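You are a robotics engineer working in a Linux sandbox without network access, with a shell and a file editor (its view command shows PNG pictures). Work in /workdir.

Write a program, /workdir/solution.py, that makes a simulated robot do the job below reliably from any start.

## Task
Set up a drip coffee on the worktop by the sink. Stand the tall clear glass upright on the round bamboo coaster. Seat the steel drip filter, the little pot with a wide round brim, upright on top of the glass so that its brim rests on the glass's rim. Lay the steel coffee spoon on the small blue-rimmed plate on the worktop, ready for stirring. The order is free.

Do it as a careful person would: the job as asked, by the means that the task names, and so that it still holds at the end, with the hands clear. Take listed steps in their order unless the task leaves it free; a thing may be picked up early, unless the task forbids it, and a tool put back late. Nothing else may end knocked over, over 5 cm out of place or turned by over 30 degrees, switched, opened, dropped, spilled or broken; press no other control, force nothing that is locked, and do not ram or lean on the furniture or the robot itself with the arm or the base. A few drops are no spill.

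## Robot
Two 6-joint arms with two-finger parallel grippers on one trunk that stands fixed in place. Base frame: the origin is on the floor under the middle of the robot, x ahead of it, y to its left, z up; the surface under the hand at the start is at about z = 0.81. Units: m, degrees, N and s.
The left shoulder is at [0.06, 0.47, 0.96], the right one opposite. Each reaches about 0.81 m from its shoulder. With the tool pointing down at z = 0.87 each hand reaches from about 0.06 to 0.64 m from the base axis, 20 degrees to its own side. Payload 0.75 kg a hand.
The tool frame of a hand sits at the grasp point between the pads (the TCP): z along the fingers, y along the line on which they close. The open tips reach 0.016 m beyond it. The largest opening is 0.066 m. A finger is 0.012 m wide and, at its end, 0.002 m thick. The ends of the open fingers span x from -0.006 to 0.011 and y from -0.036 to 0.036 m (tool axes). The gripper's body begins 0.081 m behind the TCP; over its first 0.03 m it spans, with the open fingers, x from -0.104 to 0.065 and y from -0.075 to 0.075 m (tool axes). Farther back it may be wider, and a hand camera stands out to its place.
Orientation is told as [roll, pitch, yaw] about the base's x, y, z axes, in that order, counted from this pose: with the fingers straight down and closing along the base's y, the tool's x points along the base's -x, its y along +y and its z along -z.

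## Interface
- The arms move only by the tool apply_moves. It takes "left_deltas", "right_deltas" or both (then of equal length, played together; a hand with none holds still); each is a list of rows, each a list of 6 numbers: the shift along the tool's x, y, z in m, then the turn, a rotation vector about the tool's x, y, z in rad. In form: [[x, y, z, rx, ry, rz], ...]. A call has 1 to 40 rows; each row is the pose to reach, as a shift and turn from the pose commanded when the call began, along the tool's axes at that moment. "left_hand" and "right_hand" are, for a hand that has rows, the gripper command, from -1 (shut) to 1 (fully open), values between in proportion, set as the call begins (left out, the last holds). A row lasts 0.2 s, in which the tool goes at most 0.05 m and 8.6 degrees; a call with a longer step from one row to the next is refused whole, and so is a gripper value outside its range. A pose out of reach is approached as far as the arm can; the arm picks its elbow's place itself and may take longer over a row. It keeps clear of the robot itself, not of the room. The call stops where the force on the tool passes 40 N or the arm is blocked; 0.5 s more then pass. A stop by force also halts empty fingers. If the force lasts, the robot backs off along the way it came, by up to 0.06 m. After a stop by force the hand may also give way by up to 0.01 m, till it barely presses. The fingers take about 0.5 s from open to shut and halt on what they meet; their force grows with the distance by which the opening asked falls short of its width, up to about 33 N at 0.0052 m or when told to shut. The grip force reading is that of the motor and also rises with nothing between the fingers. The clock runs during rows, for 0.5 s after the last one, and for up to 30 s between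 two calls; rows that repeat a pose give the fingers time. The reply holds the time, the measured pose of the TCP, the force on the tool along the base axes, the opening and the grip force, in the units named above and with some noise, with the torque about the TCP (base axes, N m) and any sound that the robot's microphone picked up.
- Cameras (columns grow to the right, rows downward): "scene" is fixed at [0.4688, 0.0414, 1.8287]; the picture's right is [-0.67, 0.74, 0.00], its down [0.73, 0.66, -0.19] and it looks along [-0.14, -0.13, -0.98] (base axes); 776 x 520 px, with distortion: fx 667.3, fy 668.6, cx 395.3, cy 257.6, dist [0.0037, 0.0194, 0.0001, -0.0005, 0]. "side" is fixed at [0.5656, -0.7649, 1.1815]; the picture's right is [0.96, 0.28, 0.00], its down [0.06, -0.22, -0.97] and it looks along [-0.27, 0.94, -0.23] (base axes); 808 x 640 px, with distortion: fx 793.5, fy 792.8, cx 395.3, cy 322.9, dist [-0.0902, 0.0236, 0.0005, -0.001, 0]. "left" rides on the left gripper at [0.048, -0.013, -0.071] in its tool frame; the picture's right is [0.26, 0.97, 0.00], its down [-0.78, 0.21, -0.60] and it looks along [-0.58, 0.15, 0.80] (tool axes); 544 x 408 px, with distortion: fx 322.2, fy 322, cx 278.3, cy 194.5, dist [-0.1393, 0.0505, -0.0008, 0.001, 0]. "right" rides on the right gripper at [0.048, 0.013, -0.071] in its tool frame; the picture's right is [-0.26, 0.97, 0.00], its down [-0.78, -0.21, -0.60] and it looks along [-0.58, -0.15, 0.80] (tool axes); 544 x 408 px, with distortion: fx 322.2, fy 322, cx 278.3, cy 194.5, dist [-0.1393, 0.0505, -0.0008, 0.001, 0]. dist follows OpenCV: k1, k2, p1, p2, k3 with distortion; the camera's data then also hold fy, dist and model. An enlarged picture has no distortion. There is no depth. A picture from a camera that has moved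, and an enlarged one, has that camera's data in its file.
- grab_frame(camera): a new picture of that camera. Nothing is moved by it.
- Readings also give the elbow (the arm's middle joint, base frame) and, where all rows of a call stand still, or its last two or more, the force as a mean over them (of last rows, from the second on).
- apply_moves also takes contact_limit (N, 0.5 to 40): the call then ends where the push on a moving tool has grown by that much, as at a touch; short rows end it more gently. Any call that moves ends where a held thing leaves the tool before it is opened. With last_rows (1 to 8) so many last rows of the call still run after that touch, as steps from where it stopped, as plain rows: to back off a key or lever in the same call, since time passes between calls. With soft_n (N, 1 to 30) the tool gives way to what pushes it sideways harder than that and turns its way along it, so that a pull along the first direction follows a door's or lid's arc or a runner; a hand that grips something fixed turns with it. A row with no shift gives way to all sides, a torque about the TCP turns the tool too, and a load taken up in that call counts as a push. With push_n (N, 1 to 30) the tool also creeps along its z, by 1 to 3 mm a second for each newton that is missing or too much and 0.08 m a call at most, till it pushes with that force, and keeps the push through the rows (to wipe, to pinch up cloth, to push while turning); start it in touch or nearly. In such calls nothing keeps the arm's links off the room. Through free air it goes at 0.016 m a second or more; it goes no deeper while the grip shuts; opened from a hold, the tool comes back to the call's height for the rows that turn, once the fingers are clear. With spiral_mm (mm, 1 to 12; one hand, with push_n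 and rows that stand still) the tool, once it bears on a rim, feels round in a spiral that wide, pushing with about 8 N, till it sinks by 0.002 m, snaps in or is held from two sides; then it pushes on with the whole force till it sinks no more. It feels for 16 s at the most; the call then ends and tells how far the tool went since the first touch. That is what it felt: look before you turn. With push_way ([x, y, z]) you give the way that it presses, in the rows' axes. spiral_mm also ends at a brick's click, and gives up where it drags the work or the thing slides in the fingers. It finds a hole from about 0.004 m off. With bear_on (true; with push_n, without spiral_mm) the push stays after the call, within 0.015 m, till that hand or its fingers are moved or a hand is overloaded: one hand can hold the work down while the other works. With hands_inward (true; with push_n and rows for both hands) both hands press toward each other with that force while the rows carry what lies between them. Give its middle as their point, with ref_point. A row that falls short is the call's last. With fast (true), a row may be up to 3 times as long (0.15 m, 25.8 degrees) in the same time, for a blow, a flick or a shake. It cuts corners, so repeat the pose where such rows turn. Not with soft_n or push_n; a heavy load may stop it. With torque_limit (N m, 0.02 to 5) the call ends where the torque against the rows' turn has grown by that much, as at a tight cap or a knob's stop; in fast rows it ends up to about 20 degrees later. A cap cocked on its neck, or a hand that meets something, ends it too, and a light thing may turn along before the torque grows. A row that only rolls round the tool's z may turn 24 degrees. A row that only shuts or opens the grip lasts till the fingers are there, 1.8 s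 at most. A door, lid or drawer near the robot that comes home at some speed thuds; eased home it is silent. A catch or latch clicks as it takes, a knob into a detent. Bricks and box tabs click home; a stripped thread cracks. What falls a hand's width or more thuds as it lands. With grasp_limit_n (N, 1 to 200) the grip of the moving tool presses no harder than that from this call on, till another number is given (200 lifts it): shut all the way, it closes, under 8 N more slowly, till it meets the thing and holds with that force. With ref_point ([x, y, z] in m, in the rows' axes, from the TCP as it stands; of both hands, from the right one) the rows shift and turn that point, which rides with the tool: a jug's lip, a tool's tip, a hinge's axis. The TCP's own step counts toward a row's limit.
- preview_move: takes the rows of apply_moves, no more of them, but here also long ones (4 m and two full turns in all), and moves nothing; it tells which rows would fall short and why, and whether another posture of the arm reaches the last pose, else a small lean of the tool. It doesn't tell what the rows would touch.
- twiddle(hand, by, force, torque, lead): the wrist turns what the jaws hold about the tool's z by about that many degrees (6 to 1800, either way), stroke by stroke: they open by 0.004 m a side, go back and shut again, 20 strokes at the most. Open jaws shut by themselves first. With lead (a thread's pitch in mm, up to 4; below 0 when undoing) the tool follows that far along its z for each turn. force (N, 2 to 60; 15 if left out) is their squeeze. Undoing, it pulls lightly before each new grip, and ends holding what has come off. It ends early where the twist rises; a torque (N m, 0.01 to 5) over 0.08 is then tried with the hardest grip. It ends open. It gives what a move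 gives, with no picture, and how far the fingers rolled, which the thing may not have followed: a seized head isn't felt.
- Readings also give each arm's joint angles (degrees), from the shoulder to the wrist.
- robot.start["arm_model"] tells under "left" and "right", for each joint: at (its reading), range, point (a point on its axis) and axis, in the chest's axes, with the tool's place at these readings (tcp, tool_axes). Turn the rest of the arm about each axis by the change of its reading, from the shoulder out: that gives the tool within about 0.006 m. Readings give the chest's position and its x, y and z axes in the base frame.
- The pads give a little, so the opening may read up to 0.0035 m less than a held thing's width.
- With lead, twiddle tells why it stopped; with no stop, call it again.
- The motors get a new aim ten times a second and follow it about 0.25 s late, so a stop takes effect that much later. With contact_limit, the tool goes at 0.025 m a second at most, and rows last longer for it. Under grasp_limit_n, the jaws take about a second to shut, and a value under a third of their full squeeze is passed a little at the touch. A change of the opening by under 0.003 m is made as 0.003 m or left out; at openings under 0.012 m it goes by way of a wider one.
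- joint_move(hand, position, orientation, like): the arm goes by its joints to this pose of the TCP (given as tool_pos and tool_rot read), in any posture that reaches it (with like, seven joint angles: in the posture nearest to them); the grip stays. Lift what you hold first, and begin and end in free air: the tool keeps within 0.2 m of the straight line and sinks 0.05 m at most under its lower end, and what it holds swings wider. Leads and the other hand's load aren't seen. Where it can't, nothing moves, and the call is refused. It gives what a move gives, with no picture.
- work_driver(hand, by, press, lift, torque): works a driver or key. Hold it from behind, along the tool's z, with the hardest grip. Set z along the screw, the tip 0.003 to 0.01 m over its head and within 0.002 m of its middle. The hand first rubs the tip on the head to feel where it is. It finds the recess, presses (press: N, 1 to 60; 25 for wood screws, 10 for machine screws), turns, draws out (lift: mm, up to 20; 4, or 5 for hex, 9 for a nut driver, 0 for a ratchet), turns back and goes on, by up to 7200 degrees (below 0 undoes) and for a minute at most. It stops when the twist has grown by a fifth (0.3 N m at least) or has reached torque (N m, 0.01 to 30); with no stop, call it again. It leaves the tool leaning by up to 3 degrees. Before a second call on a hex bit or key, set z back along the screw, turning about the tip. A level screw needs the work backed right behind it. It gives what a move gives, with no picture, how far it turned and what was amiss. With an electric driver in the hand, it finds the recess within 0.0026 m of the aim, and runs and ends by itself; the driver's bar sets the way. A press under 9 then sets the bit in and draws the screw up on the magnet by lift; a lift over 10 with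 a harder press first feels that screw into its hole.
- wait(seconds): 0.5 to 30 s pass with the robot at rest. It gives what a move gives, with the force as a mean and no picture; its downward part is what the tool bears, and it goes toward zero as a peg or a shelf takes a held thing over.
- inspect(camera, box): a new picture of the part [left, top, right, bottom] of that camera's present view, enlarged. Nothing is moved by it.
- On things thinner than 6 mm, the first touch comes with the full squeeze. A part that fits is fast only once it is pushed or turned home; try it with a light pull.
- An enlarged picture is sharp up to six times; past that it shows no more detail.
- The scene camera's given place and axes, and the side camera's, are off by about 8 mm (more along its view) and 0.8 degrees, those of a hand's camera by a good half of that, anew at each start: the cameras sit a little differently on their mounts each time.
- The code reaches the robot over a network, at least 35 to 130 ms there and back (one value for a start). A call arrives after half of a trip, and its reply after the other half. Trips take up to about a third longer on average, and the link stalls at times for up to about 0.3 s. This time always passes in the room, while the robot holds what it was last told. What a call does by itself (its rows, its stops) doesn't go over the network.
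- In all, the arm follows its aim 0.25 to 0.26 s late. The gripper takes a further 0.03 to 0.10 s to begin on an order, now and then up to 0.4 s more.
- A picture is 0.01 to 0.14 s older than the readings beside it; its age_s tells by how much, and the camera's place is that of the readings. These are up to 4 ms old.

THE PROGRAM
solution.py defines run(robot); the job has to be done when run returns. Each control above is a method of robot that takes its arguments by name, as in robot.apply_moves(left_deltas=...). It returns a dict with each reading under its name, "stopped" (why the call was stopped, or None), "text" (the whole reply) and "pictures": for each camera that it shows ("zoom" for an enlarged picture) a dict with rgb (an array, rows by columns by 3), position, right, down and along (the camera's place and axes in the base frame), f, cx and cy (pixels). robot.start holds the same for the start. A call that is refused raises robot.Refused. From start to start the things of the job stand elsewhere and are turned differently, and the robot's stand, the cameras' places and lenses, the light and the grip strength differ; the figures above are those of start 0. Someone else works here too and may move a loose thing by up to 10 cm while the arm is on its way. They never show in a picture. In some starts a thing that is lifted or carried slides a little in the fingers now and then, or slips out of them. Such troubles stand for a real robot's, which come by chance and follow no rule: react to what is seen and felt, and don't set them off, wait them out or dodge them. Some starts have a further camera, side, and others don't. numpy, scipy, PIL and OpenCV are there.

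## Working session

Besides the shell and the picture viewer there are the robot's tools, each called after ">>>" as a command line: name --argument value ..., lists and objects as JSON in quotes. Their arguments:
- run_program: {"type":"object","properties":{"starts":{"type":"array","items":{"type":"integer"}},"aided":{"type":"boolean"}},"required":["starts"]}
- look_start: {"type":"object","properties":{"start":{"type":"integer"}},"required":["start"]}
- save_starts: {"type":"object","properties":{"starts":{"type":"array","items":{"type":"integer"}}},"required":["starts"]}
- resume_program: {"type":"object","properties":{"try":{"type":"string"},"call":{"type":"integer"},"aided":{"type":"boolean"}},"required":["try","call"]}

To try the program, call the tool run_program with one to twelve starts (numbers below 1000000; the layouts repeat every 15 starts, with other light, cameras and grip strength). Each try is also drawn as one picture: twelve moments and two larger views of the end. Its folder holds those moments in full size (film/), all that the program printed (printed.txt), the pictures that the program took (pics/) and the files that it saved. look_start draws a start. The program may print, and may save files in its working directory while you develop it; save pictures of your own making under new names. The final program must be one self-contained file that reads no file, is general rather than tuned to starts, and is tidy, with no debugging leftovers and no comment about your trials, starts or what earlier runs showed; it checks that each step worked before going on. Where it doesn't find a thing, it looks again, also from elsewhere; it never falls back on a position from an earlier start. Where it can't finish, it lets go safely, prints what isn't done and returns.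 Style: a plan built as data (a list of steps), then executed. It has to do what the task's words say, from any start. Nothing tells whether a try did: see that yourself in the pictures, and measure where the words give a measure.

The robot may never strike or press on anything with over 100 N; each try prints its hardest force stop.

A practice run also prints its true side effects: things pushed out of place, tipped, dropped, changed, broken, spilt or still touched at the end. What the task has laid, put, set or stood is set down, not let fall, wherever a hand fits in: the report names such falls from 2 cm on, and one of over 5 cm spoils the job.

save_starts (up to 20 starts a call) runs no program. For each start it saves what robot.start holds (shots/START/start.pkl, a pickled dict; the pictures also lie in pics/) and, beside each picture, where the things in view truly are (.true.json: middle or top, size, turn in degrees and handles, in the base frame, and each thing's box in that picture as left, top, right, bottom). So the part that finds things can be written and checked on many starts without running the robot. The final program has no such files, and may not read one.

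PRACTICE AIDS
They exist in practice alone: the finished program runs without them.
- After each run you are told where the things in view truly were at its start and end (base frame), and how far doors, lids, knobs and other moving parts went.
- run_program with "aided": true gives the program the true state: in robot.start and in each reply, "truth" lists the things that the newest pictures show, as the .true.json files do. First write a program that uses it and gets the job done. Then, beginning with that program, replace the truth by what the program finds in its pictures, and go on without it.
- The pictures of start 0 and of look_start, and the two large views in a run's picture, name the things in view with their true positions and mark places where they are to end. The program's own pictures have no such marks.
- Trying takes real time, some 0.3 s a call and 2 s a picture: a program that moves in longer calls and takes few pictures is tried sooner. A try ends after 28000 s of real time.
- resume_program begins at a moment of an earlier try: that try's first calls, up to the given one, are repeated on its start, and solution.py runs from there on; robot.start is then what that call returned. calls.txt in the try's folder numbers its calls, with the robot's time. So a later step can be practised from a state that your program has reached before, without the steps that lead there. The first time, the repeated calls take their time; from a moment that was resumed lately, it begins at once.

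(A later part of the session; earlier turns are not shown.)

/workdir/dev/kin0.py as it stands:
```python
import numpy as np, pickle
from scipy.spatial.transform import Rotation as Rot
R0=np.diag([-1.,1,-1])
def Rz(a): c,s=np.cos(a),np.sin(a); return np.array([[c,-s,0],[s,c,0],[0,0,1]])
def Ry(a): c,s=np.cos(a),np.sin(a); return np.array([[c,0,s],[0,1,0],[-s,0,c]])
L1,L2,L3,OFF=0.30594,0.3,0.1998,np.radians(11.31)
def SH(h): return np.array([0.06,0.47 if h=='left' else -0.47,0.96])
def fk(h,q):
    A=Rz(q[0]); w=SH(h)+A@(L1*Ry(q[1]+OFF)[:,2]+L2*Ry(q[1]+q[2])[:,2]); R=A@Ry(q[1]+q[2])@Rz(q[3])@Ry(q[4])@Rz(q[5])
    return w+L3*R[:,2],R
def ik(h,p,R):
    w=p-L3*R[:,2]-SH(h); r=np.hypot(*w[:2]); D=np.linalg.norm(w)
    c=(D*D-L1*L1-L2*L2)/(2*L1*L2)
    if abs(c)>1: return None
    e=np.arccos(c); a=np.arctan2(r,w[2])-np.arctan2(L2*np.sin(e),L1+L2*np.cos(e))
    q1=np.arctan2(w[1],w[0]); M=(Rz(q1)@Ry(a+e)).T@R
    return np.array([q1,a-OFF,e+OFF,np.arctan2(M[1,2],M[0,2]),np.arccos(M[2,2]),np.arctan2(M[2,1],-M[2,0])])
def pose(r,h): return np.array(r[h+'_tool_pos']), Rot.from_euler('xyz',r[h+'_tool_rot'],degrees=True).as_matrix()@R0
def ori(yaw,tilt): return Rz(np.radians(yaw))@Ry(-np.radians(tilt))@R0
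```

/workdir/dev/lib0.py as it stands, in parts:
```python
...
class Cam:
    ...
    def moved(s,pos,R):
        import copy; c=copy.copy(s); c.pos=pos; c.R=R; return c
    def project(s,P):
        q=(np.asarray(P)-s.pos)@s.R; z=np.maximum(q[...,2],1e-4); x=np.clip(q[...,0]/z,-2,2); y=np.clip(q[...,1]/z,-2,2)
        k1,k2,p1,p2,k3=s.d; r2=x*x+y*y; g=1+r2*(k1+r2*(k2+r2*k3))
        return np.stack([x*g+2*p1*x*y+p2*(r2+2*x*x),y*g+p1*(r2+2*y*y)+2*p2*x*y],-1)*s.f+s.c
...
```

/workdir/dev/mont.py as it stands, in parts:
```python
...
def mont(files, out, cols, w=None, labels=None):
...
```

```bash
cd /workdir/dev; cat > ana1.py <<'EOF'
from kin0 import *
import sys
np.set_printoptions(precision=2,suppress=True,linewidth=200)
L=pickle.load(open(sys.argv[1],'rb'))
prev=None
for k,(h,q,r) in enumerate(L[:int(sys.argv[2])]):
    qm=ik(h,*pose(r,h)); ja=np.array(r[h+'_joint angles'])[[0,1,3,4,5,6]]*([1,1,1,1,1,1] if h=='right' else [-1,1,1,-1,1,-1])
    if k==0: print(np.degrees(qm)-ja)
    dq=np.degrees(q-prev) if prev is not None else np.zeros(6); prev=q
    print(k,' '.join('%6.2f'%v for v in dq),'|',' '.join('%5.2f'%v for v in np.degrees(qm-q)),'|',np.round((pose(r,h)[0]-fk(h,q)[0])*1000).astype(int),np.round(r[h+'_ft_force']).astype(int))
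EOF
python3 ana1.py ../runs/003_start0/log.pkl 55
```

```text
[ 0.07 -0.08  0.05 -0.06  0.04  0.12]
0   0.00   0.00   0.00   0.00   0.00   0.00 |  0.35  0.20  0.78 -0.20  0.52  0.68 | [-4 -1 -7] [-14 -10  -7]
1   2.00  -2.00   2.00   4.00   4.00   4.00 | -0.22  1.96 -0.03 -0.09 -0.14 -0.40 | [  5   1 -14] [16 11  6]
2   2.00  -2.00   2.00   4.00   4.00   4.00 | -0.22  1.98 -0.15 -0.09 -0.23 -0.03 | [  5   2 -13] [15 11  5]
3   0.50  -0.50   0.50   1.00   1.00   1.00 | -0.07  1.95 -0.19 -0.33 -0.11 -0.12 | [  5   2 -13] [15 12  5]
4   0.50  -0.50   0.50   1.00   1.00   1.00 |  0.07  2.17 -0.39 -0.40  0.08  0.34 | [  5   3 -13] [11 11  4]
5   0.25  -0.25   0.25   0.50   0.50   0.50 | -0.08  1.95 -0.05 -0.21 -0.20 -0.01 | [  5   2 -13] [14 12  6]
6   0.25  -0.25   0.25   0.50   0.50   0.50 | -0.08  1.71  0.29 -0.25 -0.56 -0.11 | [  4   2 -13] [12 12  5]
7   0.10  -0.10   0.10   0.20   0.20   0.20 | -0.15  1.73  0.39 -0.20 -0.67 -0.15 | [  5   2 -14] [13 12  5]
8   0.10  -0.10   0.10   0.20   0.20   0.20 | -0.21  1.70  0.42 -0.16 -0.73 -0.27 | [  5   2 -14] [14 12  5]
9  -0.25   0.25  -0.25  -0.50  -0.50  -0.50 | -0.02  1.50  0.68 -0.05 -0.18  0.16 | [  1   1 -14] [4 4 1]
10  -0.25   0.25  -0.25  -0.50  -0.50  -0.50 |  0.22  1.15  0.92 -0.13  0.13  0.18 | [ -2   0 -13] [-6 -4 -7]
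11  -0.25   0.25  -0.25  -0.50  -0.50  -0.50 |  0.32  0.91  0.63 -0.11  0.38  0.47 | [ -2   0 -10] [-8 -6 -7]
12  -0.25   0.25  -0.25  -0.50  -0.50  -0.50 |  0.39  0.67  0.80 -0.08  0.18  0.67 | [-3  1 -9] [-6 -5 -4]
13  -0.25   0.25  -0.25  -0.50  -0.50  -0.50 |  0.29  0.43  0.64  0.04  0.50  0.16 | [-4  0 -7] [-11  -9  -8]
14  -0.25   0.25  -0.25  -0.50  -0.50  -0.50 |  0.22  0.19  0.76  0.12  0.44  0.25 | [-4 -1 -6] [-10  -8  -6]
15  -0.25   0.25  -0.25  -0.50  -0.50  -0.50 |  0.07 -0.00  0.89  0.26  0.03  0.20 | [-3 -1 -5] [-8 -5 -3]
16  -0.25   0.25  -0.25  -0.50  -0.50  -0.50 |  0.01  0.20  0.71  0.05  0.13 -0.05 | [-2 -1 -5] [-7 -6 -2]
17  -0.25   0.25  -0.25  -0.50  -0.50  -0.50 |  0.11  0.22  0.72  0.10  0.29  0.28 | [-3 -1 -6] [-12  -9  -7]
18  -0.25   0.25  -0.25  -0.50  -0.50  -0.50 |  0.08  0.21  0.86  0.14  0.43 -0.03 | [-4 -2 -7] [-14 -11  -7]
19  -0.25   0.25  -0.25  -0.50  -0.50  -0.50 | -0.05  0.17  0.75  0.36  0.18 -0.10 | [-3 -1 -5] [-7 -5 -3]
20  -0.25   0.25  -0.25  -0.50  -0.50  -0.50 |  0.13 -0.03  1.02  0.01  0.14  0.24 | [-3 -2 -6] [-11  -8  -5]
21  -0.50   0.50  -0.50  -1.00  -1.00  -1.00 |  0.09  0.03  1.07  0.17  0.25  0.09 | [-4 -2 -7] [-10  -8  -6]
22  -0.50   0.50  -0.50  -1.00  -1.00  -1.00 |  0.16  0.15  0.83 -0.06  0.48  0.03 | [-4 -2 -6] [-12  -9  -8]
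23  -2.00   2.00  -2.00  -4.00  -4.00  -4.00 |  0.09  0.08  0.91  0.19  0.33  0.00 | [-4 -1 -6] [-14 -10  -7]
24  -2.00   2.00  -2.00  -4.00  -4.00  -4.00 |  0.45  0.54  0.16 -0.01  0.82  0.35 | [-4  2 -6] [-15  -9  -8]
25   0.00   0.00   0.00   0.00   0.00   0.00 |  0.43  0.60  0.01 -0.01  0.90  0.33 | [-3  2 -6] [-15  -8  -6]
26   0.00   0.00   0.00   0.00   0.00   0.00 |  0.41  0.57  0.04  0.00  0.80  0.32 | [-3  2 -6] [-13  -8  -7]
27   1.00  -1.00   1.00   2.00   2.00   2.00 | -0.29  1.60 -0.32 -0.01 -0.05 -0.24 | [  5   1 -11] [12  8  5]
28   1.00  -1.00   1.00   2.00   2.00   2.00 | -0.35  2.23 -0.22  0.14  0.10 -0.51 | [  5   1 -16] [16 10  4]
29   1.00  -1.00   1.00   2.00   2.00   2.00 | -0.17  2.38 -0.38 -0.35  0.23 -0.04 | [  6   1 -16] [10  6  1]
30   1.00  -1.00   1.00   2.00   2.00   2.00 | -0.23  2.35 -0.39 -0.05 -0.07 -0.37 | [  6   2 -15] [15 11  5]
31   0.04   1.35  -1.07   2.69  -1.13  -0.46 | -0.10  0.98  0.66 -0.25  0.24  0.07 | [  0  -2 -12] [-4 -3 -3]
32   4.82  -1.10   0.16 -20.27   5.33  -1.03 | -0.18  2.10  0.36  0.16 -0.20  0.02 | [  3   2 -17] [ 6  5 -3]
33  -0.51   0.87  -0.59  -0.28  -2.20  -0.58 |  0.14  1.21  0.85  0.11  0.10  0.30 | [ -1   1 -14] [-4 -2 -4]
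34 -11.97  -3.22   3.80   7.86  -5.85  22.71 |  0.25  1.90  0.28 -0.26  0.06  0.06 | [  2   2 -16] [14 10  7]
35   1.38   0.67   0.12  -1.34  -2.04   2.82 | -0.34  1.27  0.12  0.33  0.36 -0.29 | [  2  -1 -11] [9 5 5]
36   4.87  -3.02  -2.15  16.23   5.87  -5.99 | -0.10  2.06  0.68 -0.05  0.05  0.20 | [  3   1 -19] [  0   0 -10]
37  -1.38   0.09  -0.12  -2.63   0.85   2.12 |  0.24  1.89  0.59  0.14  0.27 -0.19 | [  0   3 -17] [-1  0 -9]
38   2.92   2.22   3.58  -5.39  -3.91 -10.33 | -0.05  0.21 -0.33 -0.06  0.32  0.41 | [1 0 0] [3 1 6]
39  -1.06   0.96   0.55   1.72  -1.85   1.81 |  0.10  0.10 -0.08 -0.01  0.12 -0.29 | [0 1 0] [1 3 8]
40  -6.98  -3.82  -0.30   8.83  12.82 -15.87 |  0.17  1.89  0.33 -0.22 -0.35  0.06 | [  3   2 -14] [10  8  0]
41  -0.68  -1.48   0.44   1.32   2.01  -1.31 |  0.27  2.08 -0.07 -0.37 -0.20  0.41 | [  5   3 -13] [10  7  1]
42   1.16  10.40  -1.24   1.75 -23.79   1.82 | -0.30  0.06  1.01  0.03  0.20 -0.35 | [-2 -4 -7] [-10  -7  -3]
43   1.18  -0.23   0.27  -2.85   1.04   2.51 | -0.13  0.31  0.71  0.02 -0.24  0.07 | [ 0 -2 -7] [-5 -3 -2]
44  11.05   4.17  -2.58 -18.69  17.50 -16.04 | -0.18  0.04  1.03  0.03 -0.25  0.13 | [-1 -3 -6] [-12 -15  -7]
45   0.99  -1.31   0.98  -2.01  -0.75  -1.10 | -0.29  1.33  0.13  0.23  0.23 -0.13 | [  1  -1 -11] [10  9  5]
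46  -3.70 -10.00  -5.20  -5.18 -14.43  11.58 |  0.27  2.15  0.58  0.28  0.84 -0.34 | [  0   4 -23] [ 0  2 -7]
47  -1.18   0.40  -0.36   1.35   0.92  -0.41 |  0.34  1.73  0.75  0.04  0.07  0.10 | [  1   5 -19] [ -3  -1 -11]
48   4.70   6.86   6.98   8.73   7.51 -10.83 | -0.18  0.22 -0.44 -0.15  0.22  0.27 | [ 2 -1  1] [2 2 5]
49   1.49  -0.77  -0.73  -2.56  -1.45   1.58 | -0.18  1.03  0.30  0.40  0.64 -0.41 | [ -1  -1 -10] [-6 -7 -4]
50  -4.88  -7.29  -6.22   4.93   5.09  11.40 |  0.04  1.65  1.28 -0.01 -0.20 -0.31 | [  2   2 -20] [ -1   1 -10]
51   0.26   1.02   0.68  -0.81  -0.31  -0.79 | -0.14  0.62  0.57  0.06  0.04  0.35 | [ 1 -1 -8] [7 4 6]
52 -12.02   0.17  -2.16  -2.39 -10.25   6.83 |  0.18  0.46  0.53  0.06  0.74 -0.18 | [-2  1 -9] [-8 -4 -5]
53   1.42   0.82   0.87   1.56   0.58   2.51 | -0.26  0.15 -0.00 -0.02  0.05 -0.39 | [ 1 -2 -1] [ 1 -1  3]
54  10.18   3.93  -4.18   3.67  -3.59 -24.71 | -0.31  0.07  1.07 -0.00  0.30  0.06 | [ 0 -4 -8] [-13 -12 -10]
```

>>> save_starts --starts '[20,21,22,23,24,25,26,27,28,29,30,31,32,33,34,35,36,37,38,39]'

```text
shots/20: start.pkl, pics/000_scene.true.json, pics/000_right.true.json, pics/000_left.true.json, pics/000_side.true.json
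shots/21: start.pkl, pics/000_scene.true.json, pics/000_right.true.json, pics/000_left.true.json, pics/000_side.true.json
shots/22: start.pkl, pics/000_scene.true.json, pics/000_right.true.json, pics/000_left.true.json, pics/000_side.true.json
shots/23: start.pkl, pics/000_scene.true.json, pics/000_right.true.json, pics/000_left.true.json, pics/000_side.true.json
shots/24: start.pkl, pics/000_scene.true.json, pics/000_right.true.json, pics/000_left.true.json, pics/000_side.true.json
shots/25: start.pkl, pics/000_scene.true.json, pics/000_right.true.json, pics/000_left.true.json, pics/000_side.true.json
shots/26: start.pkl, pics/000_scene.true.json, pics/000_right.true.json, pics/000_left.true.json, pics/000_side.true.json
shots/27: start.pkl, pics/000_scene.true.json, pics/000_right.true.json, pics/000_left.true.json, pics/000_side.true.json
shots/28: start.pkl, pics/000_scene.true.json, pics/000_right.true.json, pics/000_left.true.json, pics/000_side.true.json
shots/29: start.pkl, pics/000_scene.true.json, pics/000_right.true.json, pics/000_left.true.json, pics/000_side.true.json
shots/30: start.pkl, pics/000_scene.true.json, pics/000_right.true.json, pics/000_left.true.json, pics/000_side.true.json
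shots/31: start.pkl, pics/000_scene.true.json, pics/000_right.true.json, pics/000_left.true.json, pics/000_side.true.json
shots/32: start.pkl, pics/000_scene.true.json, pics/000_right.true.json, pics/000_left.true.json, pics/000_side.true.json
shots/33: start.pkl, pics/000_scene.true.json, pics/000_right.true.json, pics/000_left.true.json, pics/000_side.true.json
shots/34: start.pkl, pics/000_scene.true.json, pics/000_right.true.json, pics/000_left.true.json, pics/000_side.true.json
shots/35: start.pkl, pics/000_scene.true.json, pics/000_right.true.json, pics/000_left.true.json, pics/000_side.true.json
shots/36: start.pkl, pics/000_scene.true.json, pics/000_right.true.json, pics/000_left.true.json, pics/000_side.true.json
shots/37: start.pkl, pics/000_scene.true.json, pics/000_right.true.json, pics/000_left.true.json, pics/000_side.true.json
shots/38: start.pkl, pics/000_scene.true.json, pics/000_right.true.json, pics/000_left.true.json, pics/000_side.true.json
shots/39: start.pkl, pics/000_scene.true.json, pics/000_right.true.json, pics/000_left.true.json, pics/000_side.true.json
```

>>> save_starts --starts '[40,41,42,43,44,45,46,47,48,49,50,51,52,53,54,55,56,57,58,59]'

```text
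shots/40: start.pkl, pics/000_scene.true.json, pics/000_right.true.json, pics/000_left.true.json, pics/000_side.true.json
shots/41: start.pkl, pics/000_scene.true.json, pics/000_right.true.json, pics/000_left.true.json, pics/000_side.true.json
shots/42: start.pkl, pics/000_scene.true.json, pics/000_right.true.json, pics/000_left.true.json, pics/000_side.true.json
shots/43: start.pkl, pics/000_scene.true.json, pics/000_right.true.json, pics/000_left.true.json, pics/000_side.true.json
shots/44: start.pkl, pics/000_scene.true.json, pics/000_right.true.json, pics/000_left.true.json, pics/000_side.true.json
shots/45: start.pkl, pics/000_scene.true.json, pics/000_right.true.json, pics/000_left.true.json, pics/000_side.true.json
shots/46: start.pkl, pics/000_scene.true.json, pics/000_right.true.json, pics/000_left.true.json, pics/000_side.true.json
shots/47: start.pkl, pics/000_scene.true.json, pics/000_right.true.json, pics/000_left.true.json, pics/000_side.true.json
shots/48: start.pkl, pics/000_scene.true.json, pics/000_right.true.json, pics/000_left.true.json, pics/000_side.true.json
shots/49: start.pkl, pics/000_scene.true.json, pics/000_right.true.json, pics/000_left.true.json, pics/000_side.true.json
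shots/50: start.pkl, pics/000_scene.true.json, pics/000_right.true.json, pics/000_left.true.json, pics/000_side.true.json
shots/51: start.pkl, pics/000_scene.true.json, pics/000_right.true.json, pics/000_left.true.json, pics/000_side.true.json
shots/52: start.pkl, pics/000_scene.true.json, pics/000_right.true.json, pics/000_left.true.json, pics/000_side.true.json
shots/53: start.pkl, pics/000_scene.true.json, pics/000_right.true.json, pics/000_left.true.json, pics/000_side.true.json
shots/54: start.pkl, pics/000_scene.true.json, pics/000_right.true.json, pics/000_left.true.json, pics/000_side.true.json
shots/55: start.pkl, pics/000_scene.true.json, pics/000_right.true.json, pics/000_left.true.json, pics/000_side.true.json
shots/56: start.pkl, pics/000_scene.true.json, pics/000_right.true.json, pics/000_left.true.json, pics/000_side.true.json
shots/57: start.pkl, pics/000_scene.true.json, pics/000_right.true.json, pics/000_left.true.json, pics/000_side.true.json
shots/58: start.pkl, pics/000_scene.true.json, pics/000_right.true.json, pics/000_left.true.json, pics/000_side.true.json
shots/59: start.pkl, pics/000_scene.true.json, pics/000_right.true.json, pics/000_left.true.json, pics/000_side.true.json
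```

```bash
cd /workdir/dev; cat > data.py <<'EOF'
import json,glob,pickle,numpy as np
NAMES={'tall glass':'glass','bamboo coaster':'coaster','drip coffee filter':'filter','coffee spoon':'spoon','small plate':'plate'}
def truth(i):
    d={}
    for k in range(i%15,60,15):
      for f in glob.glob(f'/workdir/shots/{k}/pics/*.true.json'):
        for t in json.load(open(f))['things']:
            if t['name'] in NAMES and t['centre'][2]>0.8 and t['centre'][1]>-0.4: d[NAMES[t['name']]]=t
    return d
def start(i): return pickle.load(open(f'/workdir/shots/{i}/start.pkl','rb'))
EOF
python3 - <<'EOF'
from lib0 import *; from data import *; from mont import mont
ims=[];im2=[]
for i in range(60):
    s=start(i);t=truth(i); cam=Cam(s['pictures']['scene'])
    c=t['glass']['centre']; g=np.arange(-0.08,0.08,0.001); X,Y=np.meshgrid(g+c[0],g+c[1],indexing='ij')
    uv=cam.project(np.stack([X,Y,X*0+0.925],-1)).astype(np.float32)
    ims.append(cv2.remap(cam.rgb,uv[...,0],uv[...,1],cv2.INTER_CUBIC)[...,::-1].copy())
mont(ims,'../v/a.png',12)
print([i for i in range(60) if 'side' not in start(i)['pictures']])
EOF
```

```text
[]
```

View /workdir/v/a.png

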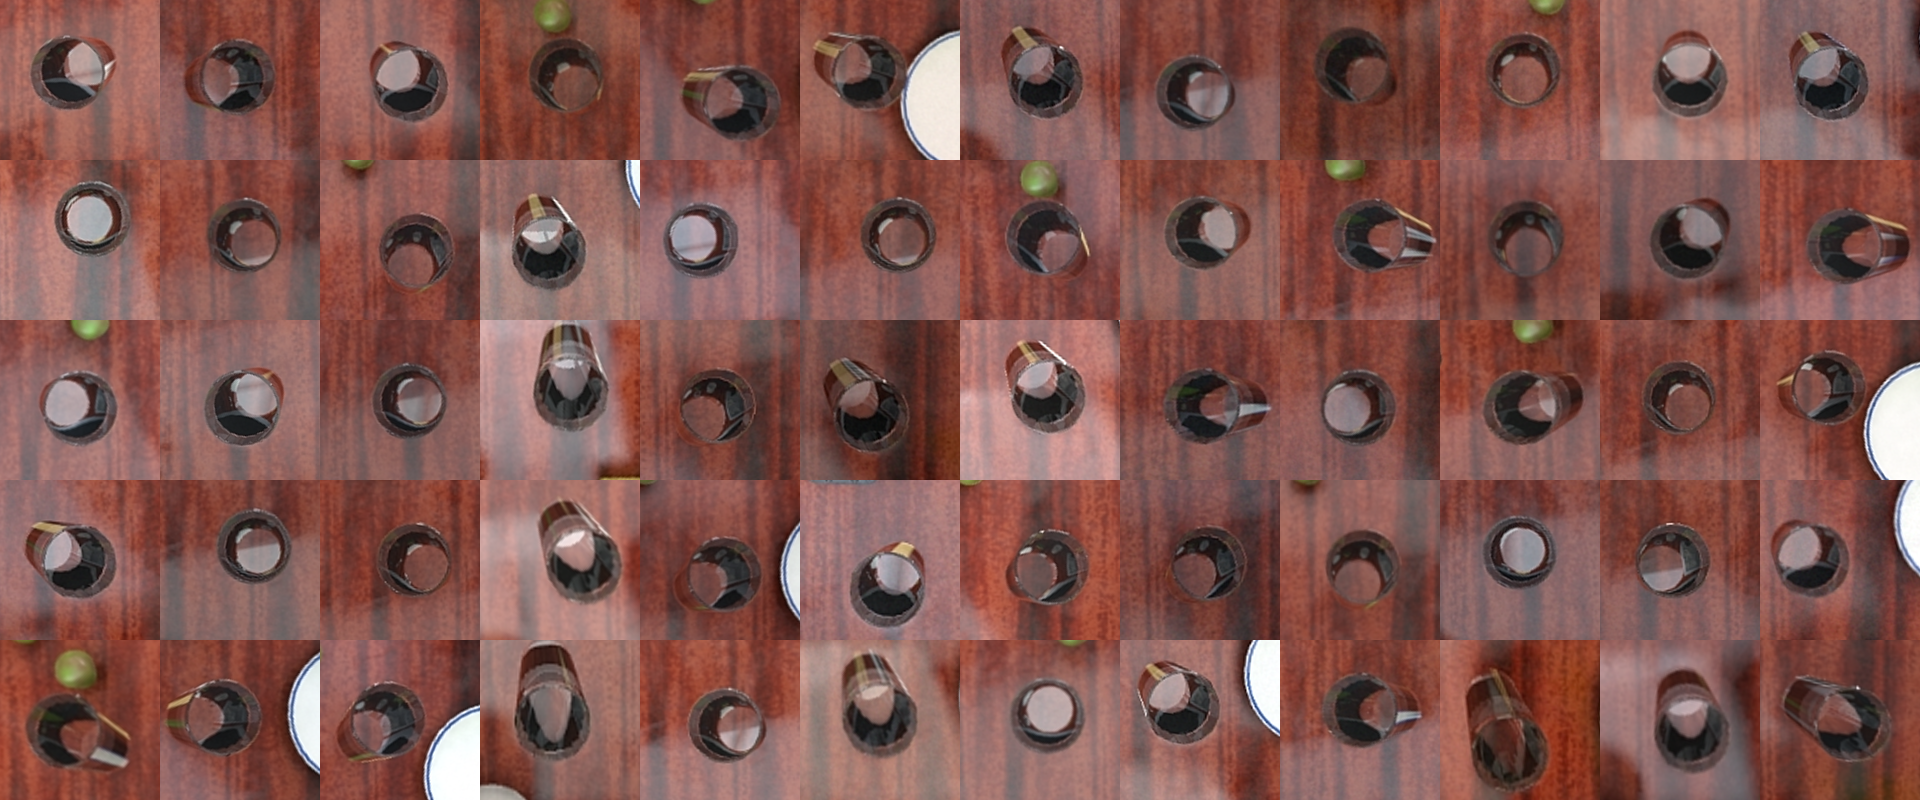

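```bash
cd /workdir/dev; ls . ../runs; python3 - <<'EOF'
from lib0 import *; from data import *; from mont import mont
ims=[]
for i in (1,7,13,28):
    s=start(i)
    for h in('left','right'):
        im=s['pictures'][h]['rgb'][...,::-1].astype(np.float32)/255
        ims.append((im**0.6*255).astype(np.uint8))
mont(ims,'../v/a.png',4)
EOF
```

```text
.:
ana1.py
data.py
kin0.py
lib0.py
loc0.py
mont.py

../runs:
002_start0
003_start0
003_start3
```

View /workdir/v/a.png

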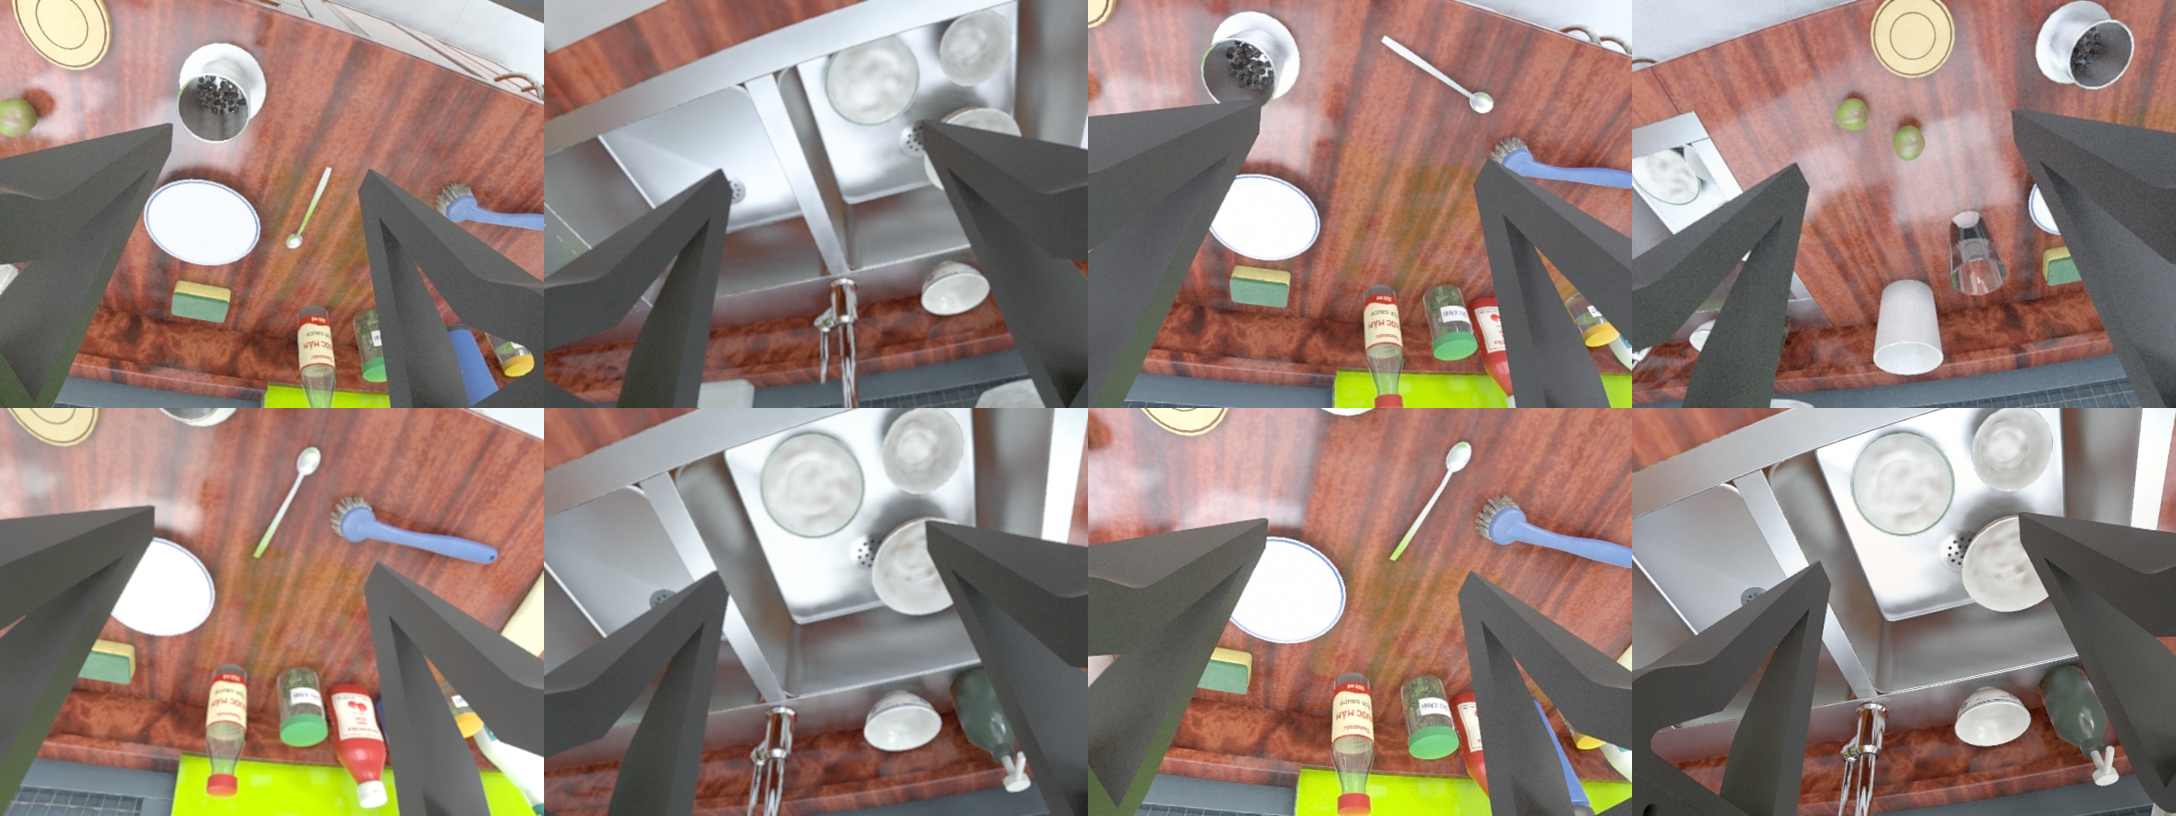

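```bash
cd /workdir/dev; cat > fing0.py <<'EOF'
from lib0 import *; from data import *
from scipy.ndimage import map_coordinates as mc
from scipy.sparse import lil_matrix
def lines(g,w):
    xa,xb,an,af,b,t=g; out=[]
    for sg in(-1,1):
        s=np.linspace(0.003,0.034,14)
        out.append((np.c_[xb-af*s,np.full(14,sg*w/2),0.016-s],np.array([-1,-sg,0])))
        s=np.linspace(0.003,0.026,14)
        out.append((np.c_[xa+an*s,sg*(w/2+t+b*s),0.016-s],np.array([1,0,0])))
        x=np.linspace(-0.004,0.004,6)
        out.append((np.c_[x,np.full(6,sg*w/2),np.full(6,0.016)],np.array([0,-sg,1])))
    return out
def toolcam(s,h):
    cam=Cam(s['pictures'][h]); p,R=pose(s,h); return cam.moved(R.T@(cam.pos-p),R.T@cam.R)
def shifted(c,x): return c.moved(c.pos+x[:3],Rot.from_rotvec(x[3:]).as_matrix()@c.R)
def geom(c,g,w):
    U=[];N=[]
    for P,o in lines(g,w):
        u=c.project(P); t=np.gradient(u,axis=0); n=np.c_[-t[:,1],t[:,0]]; n/=np.linalg.norm(n,axis=1)[:,None]
        n*=np.sign(((c.project(P+o*1e-3)-u)*n).sum(1).mean()); U.append(u);N.append(n)
    return np.vstack(U),np.vstack(N)
def measure(c,g,w,rng):
    u,n=geom(c,g,w); d=np.arange(-rng,rng+.1,0.5); im=np.log(cv2.GaussianBlur(c.rgb[...,0].astype(np.float32),(0,0),1)+25)
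    S=u[:,None]+n[:,None]*d[None,:,None]; v=mc(im,[S[...,1],S[...,0]],order=1,mode='nearest'); e=np.gradient(v,axis=1)
    k=e.argmax(1); return u+n*d[k][:,None],n
if __name__=='__main__':
    np.set_printoptions(precision=4,suppress=True,linewidth=150)
    cams=[toolcam(start(i),h) for i in range(60) for h in('left','right')]
    print(np.mean([c.pos for c in cams[::2]],0),np.mean([c.pos for c in cams[1::2]],0)); 
    g=np.array([0.006,-0.006,0.15,0.15,0.35,0.002]); X=np.zeros((len(cams),6)); w=0.066
    for rng in(28,16,8,4):
        M=[measure(shifted(c,x),g,w,rng) for c,x in zip(cams,X)]
        def res(v):
            gg=v[:6]; out=[]
            for k,(c,(u,n)) in enumerate(zip(cams,M)):
                x=v[6+6*k:12+6*k]; pu=shifted(c,x).project(np.vstack([P for P,_ in lines(gg,w)]))
                r=((pu-u)*n).sum(1); r=np.sign(r)*np.sqrt(np.log1p((r/1.0)**2)); out.append(np.r_[r,x[:3]/0.004,x[3:]/0.006])
            return np.concatenate(out)
        m=68+6; J=lil_matrix((m*len(cams),6+6*len(cams))); J[:,:6]=1
        for k in range(len(cams)): J[k*m:(k+1)*m,6+6*k:12+6*k]=1
        s=least_squares(res,np.r_[g,X.ravel()],jac_sparsity=J,x_scale='jac',max_nfev=25); g=s.x[:6]; X=s.x[6:].reshape(-1,6)
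        print(rng,g,'rms',s.fun.std(),'\n L',X[::2].mean(0),'\n R',X[1::2].mean(0),'\n sd',X.std(0))
EOF
time python3 fing0.py
python3 - <<'EOF'
from lib0 import *
from scipy.ndimage import map_coordinates as mc
L=pickle.load(open('../runs/002_start0/log.pkl','rb'))
def prof(cam,c,z,rs):
    th=np.linspace(0,2*np.pi,180,endpoint=False)
    P=np.stack([c[0]+rs[None]*np.cos(th)[:,None],c[1]+rs[None]*np.sin(th)[:,None],np.full((180,len(rs)),z)],-1); uv=cam.project(P)
    v=np.stack([mc(cam.rgb[...,k].astype(float),[uv[...,1],uv[...,0]],order=1) for k in range(3)],-1)
    return np.sqrt(np.linalg.norm(np.gradient(v,axis=1),axis=2)).mean(0)
from scipy.optimize import minimize
for i,nm,c,z,r in[(2,'glass',(0.564,-0.185),0.925,0.037),(3,'frim',(0.286,0.031),0.876,0.034),(3,'brim',(0.286,0.028),0.817,0.046),(4,'coaster',(0.301,-0.106),0.816,0.047),(4,'plate',(0.498,-0.02),0.831,0.08)]:
    cam=Cam(L[i][2]['pictures']['zoom']); rs=np.arange(r-0.005,r+0.002,0.0002)
    best=max(((prof(cam,(c[0]+a,c[1]+b),z,rs).max(),a,b) for a in np.arange(-.008,.0081,.0005) for b in np.arange(-.008,.0081,.0005)))
    c=(c[0]+best[1],c[1]+best[2]); rs=np.arange(0.02,r+0.004,0.0001); p=prof(cam,c,z,rs)
    print(nm,np.round(c,4),[(round(rs[k]*1000,1),round(p[k],1)) for k in range(3,len(p)-3) if p[k]==p[k-3:k+4].max() and p[k]>0.6*p.max()])
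EOF
```

```text
[ 0.0479 -0.0127 -0.0708] [ 0.048   0.0127 -0.0703]
28 [ 0.0064 -0.0042  0.2371  0.1852  0.3303 -0.0005] rms 1.1540975253314902 
 L [-0.0019  0.0007 -0.0007  0.0091 -0.0002 -0.0035] 
 R [-0.0026 -0.0009  0.0001 -0.0087 -0.0012  0.0032] 
 sd [0.0033 0.0027 0.0048 0.0105 0.004  0.008 ]
16 [ 0.0091 -0.002   0.2402  0.1803  0.319  -0.0035] rms 0.8393519260857543 
 L [ 0.0003  0.0008 -0.0013  0.0125  0.0003 -0.0046] 
 R [-0.0005 -0.001  -0.0007 -0.0123 -0.0005  0.004 ] 
 sd [0.0033 0.0027 0.0047 0.0132 0.003  0.0062]
8 [ 0.0091 -0.0019  0.242   0.18    0.327  -0.0033] rms 0.823532027977772 
 L [ 0.0003  0.0008 -0.0012  0.0121  0.0006 -0.0046] 
 R [-0.0004 -0.001  -0.0005 -0.0122 -0.0005  0.0039] 
 sd [0.0034 0.0027 0.0048 0.0128 0.0029 0.006 ]
4 [ 0.0092 -0.0019  0.2393  0.1804  0.3362 -0.0034] rms 0.723950353943267 
 L [ 0.0004  0.0008 -0.0012  0.0122  0.0005 -0.0045] 
 R [-0.0004 -0.001  -0.0005 -0.0122 -0.0004  0.004 ] 
 sd [0.0033 0.0027 0.0048 0.0129 0.0029 0.006 ]
glass [ 0.563  -0.1925] [(np.float64(35.6), np.float64(3.8))]
frim [0.287 0.028] [(np.float64(31.6), np.float64(5.8)), (np.float64(33.6), np.float64(4.3))]
brim [0.287  0.0275] [(np.float64(45.4), np.float64(6.0))]
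coaster [ 0.3015 -0.106 ] [(np.float64(24.2), np.float64(5.1)), (np.float64(25.6), np.float64(5.1)), (np.float64(41.6), np.float64(5.1)), (np.float64(44.0), np.float64(4.8)), (np.float64(46.6), np.float64(3.9))]
plate [ 0.498  -0.0195] [(np.float64(73.9), np.float64(4.4)), (np.float64(77.3), np.float64(4.2)), (np.float64(79.5), np.float64(5.1))]
real	0m29.621s
user	0m29.215s
sys	0m0.412s
```

```bash
cd /workdir/dev; python3 - <<'EOF'
import re
s=open('fing0.py').read()
s=s.replace("xa,xb,an,af,b,t=g; out=[]","xa,xb,an,af,b,c=g; t=0.002; out=[]")
s=s.replace("np.c_[xb-af*s,np.full(14,sg*w/2),0.016-s]","np.c_[xb-af*s,sg*(w/2+c*s),0.016-s]")
s=s.replace("g=np.array([0.006,-0.006,0.15,0.15,0.35,0.002])","g=np.array([0.007,-0.003,0.2,0.15,0.35,0.0])")
s=s.replace("for rng in(28,16,8,4):","for rng in(28,16,8,4,4):")
s+='''
    pickle.dump((g,X),open('fing.pkl','wb'))
    from mont import mont
    ims=[]
    for k in (2,3,14,15):
        c=shifted(cams[k],X[k]); im=cv2.resize(((c.rgb[...,::-1]/255.)**0.5*255).astype(np.uint8),None,fx=2,fy=2,interpolation=cv2.INTER_CUBIC)
        for u in geom(c,g,w)[0]: cv2.circle(im,tuple(np.round(u*2+0.5).astype(int)),1,(0,255,255),-1)
        ims.append(im[150:600,100:1000])
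    mont(ims,'../v/a.png',2)
'''
open('fing0.py','w').write(s)
EOF
python3 fing0.py | tail -4
```

```text
4 [ 0.008  -0.0017  0.2081  0.3526  0.4166  0.0928] rms 0.5620622032164467 
 L [ 0.0005 -0.0003 -0.001   0.0002  0.0006 -0.0014] 
 R [-0.0005  0.0002 -0.0004 -0.0004 -0.0003  0.0001] 
 sd [0.0037 0.0026 0.0046 0.0034 0.0025 0.0053]
```

View /workdir/v/a.png

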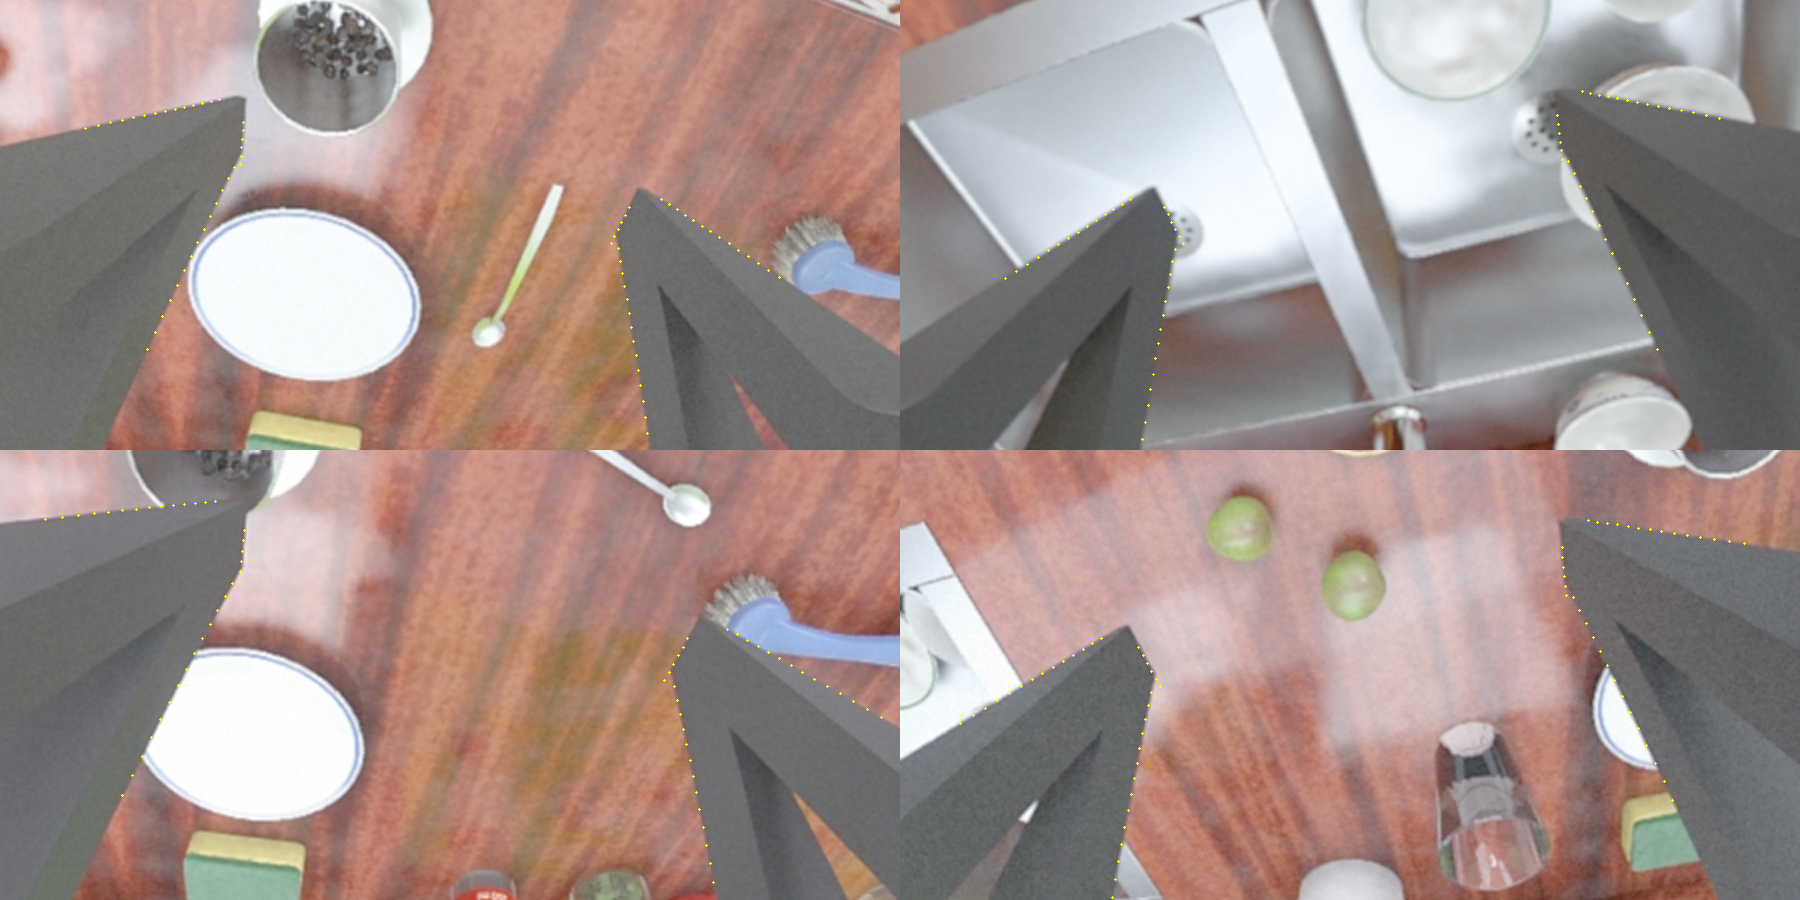

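```bash
cd /workdir; cat > solution.py <<'EOF'
import numpy as np, pickle
def run(robot):
    LOG=[('start',{},robot.start)]
    robot.joint_move(hand='left',position=[0.27,0.55,1.1],orientation=[0,0,0])
    for name in ('coffee spoon','small plate','drip coffee filter','tall glass','bamboo coaster'):
        t=[t for t in robot.start['truth'] if t['name']==name and t['centre'][2]>0.8][0]
        for cam in ('scene','side'):
            p=robot.start['pictures'][cam]; d=np.array(t['centre'])-p['position']; z=d@p['along']
            u,v=p['cx']+p['f']*(d@p['right'])/z,p['cy']+p['f']*(d@p['down'])/z; s=max(t['size'])*0.75*p['f']/z
            H,W=p['rgb'].shape[:2]
            try: LOG.append((name,cam,robot.inspect(camera=cam,box=[int(max(0,u-s)),int(max(0,v-s*.8)),int(min(W,u+s)),int(min(H,v+s*.8))])))
            except robot.Refused as e: print(e)
    pickle.dump(LOG,open('log.pkl','wb'))
EOF
```

```text
(no output)
```

>>> run_program --starts '[2]' --aided true

```text
start 2: the program ran to its end; ended at 3 s after 11 calls; force stops 0; side effects: none; picture: runs/006_start2/film.png
truly, at the start (base frame, m): tall glass middle [0.547, -0.059, 0.868], turned -56.0 degrees; bamboo coaster middle [0.299, -0.039, 0.813], turned 138.0 degrees; drip coffee filter middle [0.313, 0.182, 0.843], turned 84.0 degrees; coffee spoon middle [0.388, 0.315, 0.815], turned 6.0 degrees; small plate middle [0.516, 0.128, 0.821], turned 61.0 degrees; muddy lime middle [0.42, -0.096, 0.829], turned -90.0 degrees; sink tap spout middle [0.692, -0.862, 1.154], turned to 0.0 degrees (shut 0.0, open 60.0); bag of lemons middle [0.744, -0.598, 1.236], turned -90.0 degrees; dish brush middle [0.4, 0.5, 0.83], turned -90.0 degrees; muddy lime middle [0.37, -0.156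, 0.828], turned -90.0 degrees; soap pump middle [0.756, -0.51, 0.965], slid to -0.0 (shut 0.0, open 0.014); opened fish sauce bottle cap middle [0.72, 0.31, 1.004], turned -90.0 degrees; small plate middle [0.46, -0.68, 0.639], turned -90.0 degrees; rice bowl middle [0.44, -0.522, 0.656], turned -90.0 degrees
truly, at the end (base frame, m): tall glass middle [0.547, -0.059, 0.868], turned -56.0 degrees; bamboo coaster middle [0.299, -0.039, 0.813], turned 138.0 degrees; drip coffee filter middle [0.313, 0.182, 0.843], turned 84.0 degrees; coffee spoon middle [0.388, 0.315, 0.815], turned 6.0 degrees; small plate middle [0.516, 0.128, 0.821], turned 61.0 degrees; dish brush middle [0.4, 0.5, 0.83], turned -90.0 degrees; sink tap spout middle [0.692, -0.862, 1.154], turned to 0.0 degrees (shut 0.0, open 60.0); bag of lemons middle [0.744, -0.598, 1.236], turned -90.0 degrees; soap pump middle [0.756, -0.51, 0.965], slid to -0.0 (shut 0.0, open 0.014); wiping cloth middle [0.49, 0.801, 0.816], its own corners [[0.371, 0.836, 0.813], [0.372, 0.832, 0.82], [0.589, 0.868, 0.819], [0.588, 0.872, 0.813]], 53% lying open; small plate middle [0.46, -0.68, 0.639], turned -90.0 degrees; rice bowl middle [0.44, -0.522, 0.656], turned -90.0 degrees
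truly, parts that move: sink tap spout turns from 0 (shut) to 60 (open) degrees: 0 at the start, 0 to 0 on the way, 0 at the end; soap pump slides from 0 (shut) to 14 (open) mm: -0 at the start, -0 to -0 on the way, -0 at the end
```

```bash
cd /workdir/dev; python3 - <<'EOF'
from lib0 import *; from data import *; from mont import mont
import glob
L=pickle.load(open(sorted(glob.glob('../runs/*_start2/log.pkl'))[-1],'rb')); t=truth(2)
def sect(cam,o,a,b,na,nb,res=0.0002):
    A,B=np.meshgrid(np.arange(-na,na,res),np.arange(nb,-nb,-res)); uv=cam.project(np.array(o)+A[...,None]*a+B[...,None]*b).astype(np.float32)
    im=cv2.remap(cam.rgb,uv[...,0],uv[...,1],cv2.INTER_CUBIC)[...,::-1].copy()
    for k in range(0,im.shape[1],50): im[:,k]=im[:,k]//2+60
    for k in range(0,im.shape[0],50): im[k]=im[k]//2+60
    return im
y=np.radians(t['spoon']['yaw']); a=np.array([np.cos(y),np.sin(y),0]); b=np.array([-a[1],a[0],0])
cs=[Cam(l[2]['pictures']['zoom']) for l in L[1:]]
print([(l[0],l[1]) for l in L[1:]],[c.pos for c in cs[:2]])
mont([sect(cs[0],t['spoon']['centre'],a,b,0.1,0.04),sect(cs[1],t['spoon']['centre'],a,np.array([0,0,1.]),0.1,0.04),cs[3].rgb[100:540,:,::-1].copy(),cs[5].rgb[150:590,:,::-1].copy()],'../v/a.png',2)
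EOF
```

```text
[('coffee spoon', 'scene'), ('coffee spoon', 'side'), ('small plate', 'scene'), ('small plate', 'side'), ('drip coffee filter', 'scene'), ('drip coffee filter', 'side'), ('tall glass', 'scene'), ('tall glass', 'side'), ('bamboo coaster', 'scene'), ('bamboo coaster', 'side')] [array([ 0.3604, -0.2285,  1.9865]), array([0.4238, 0.7937, 1.175 ])]
```

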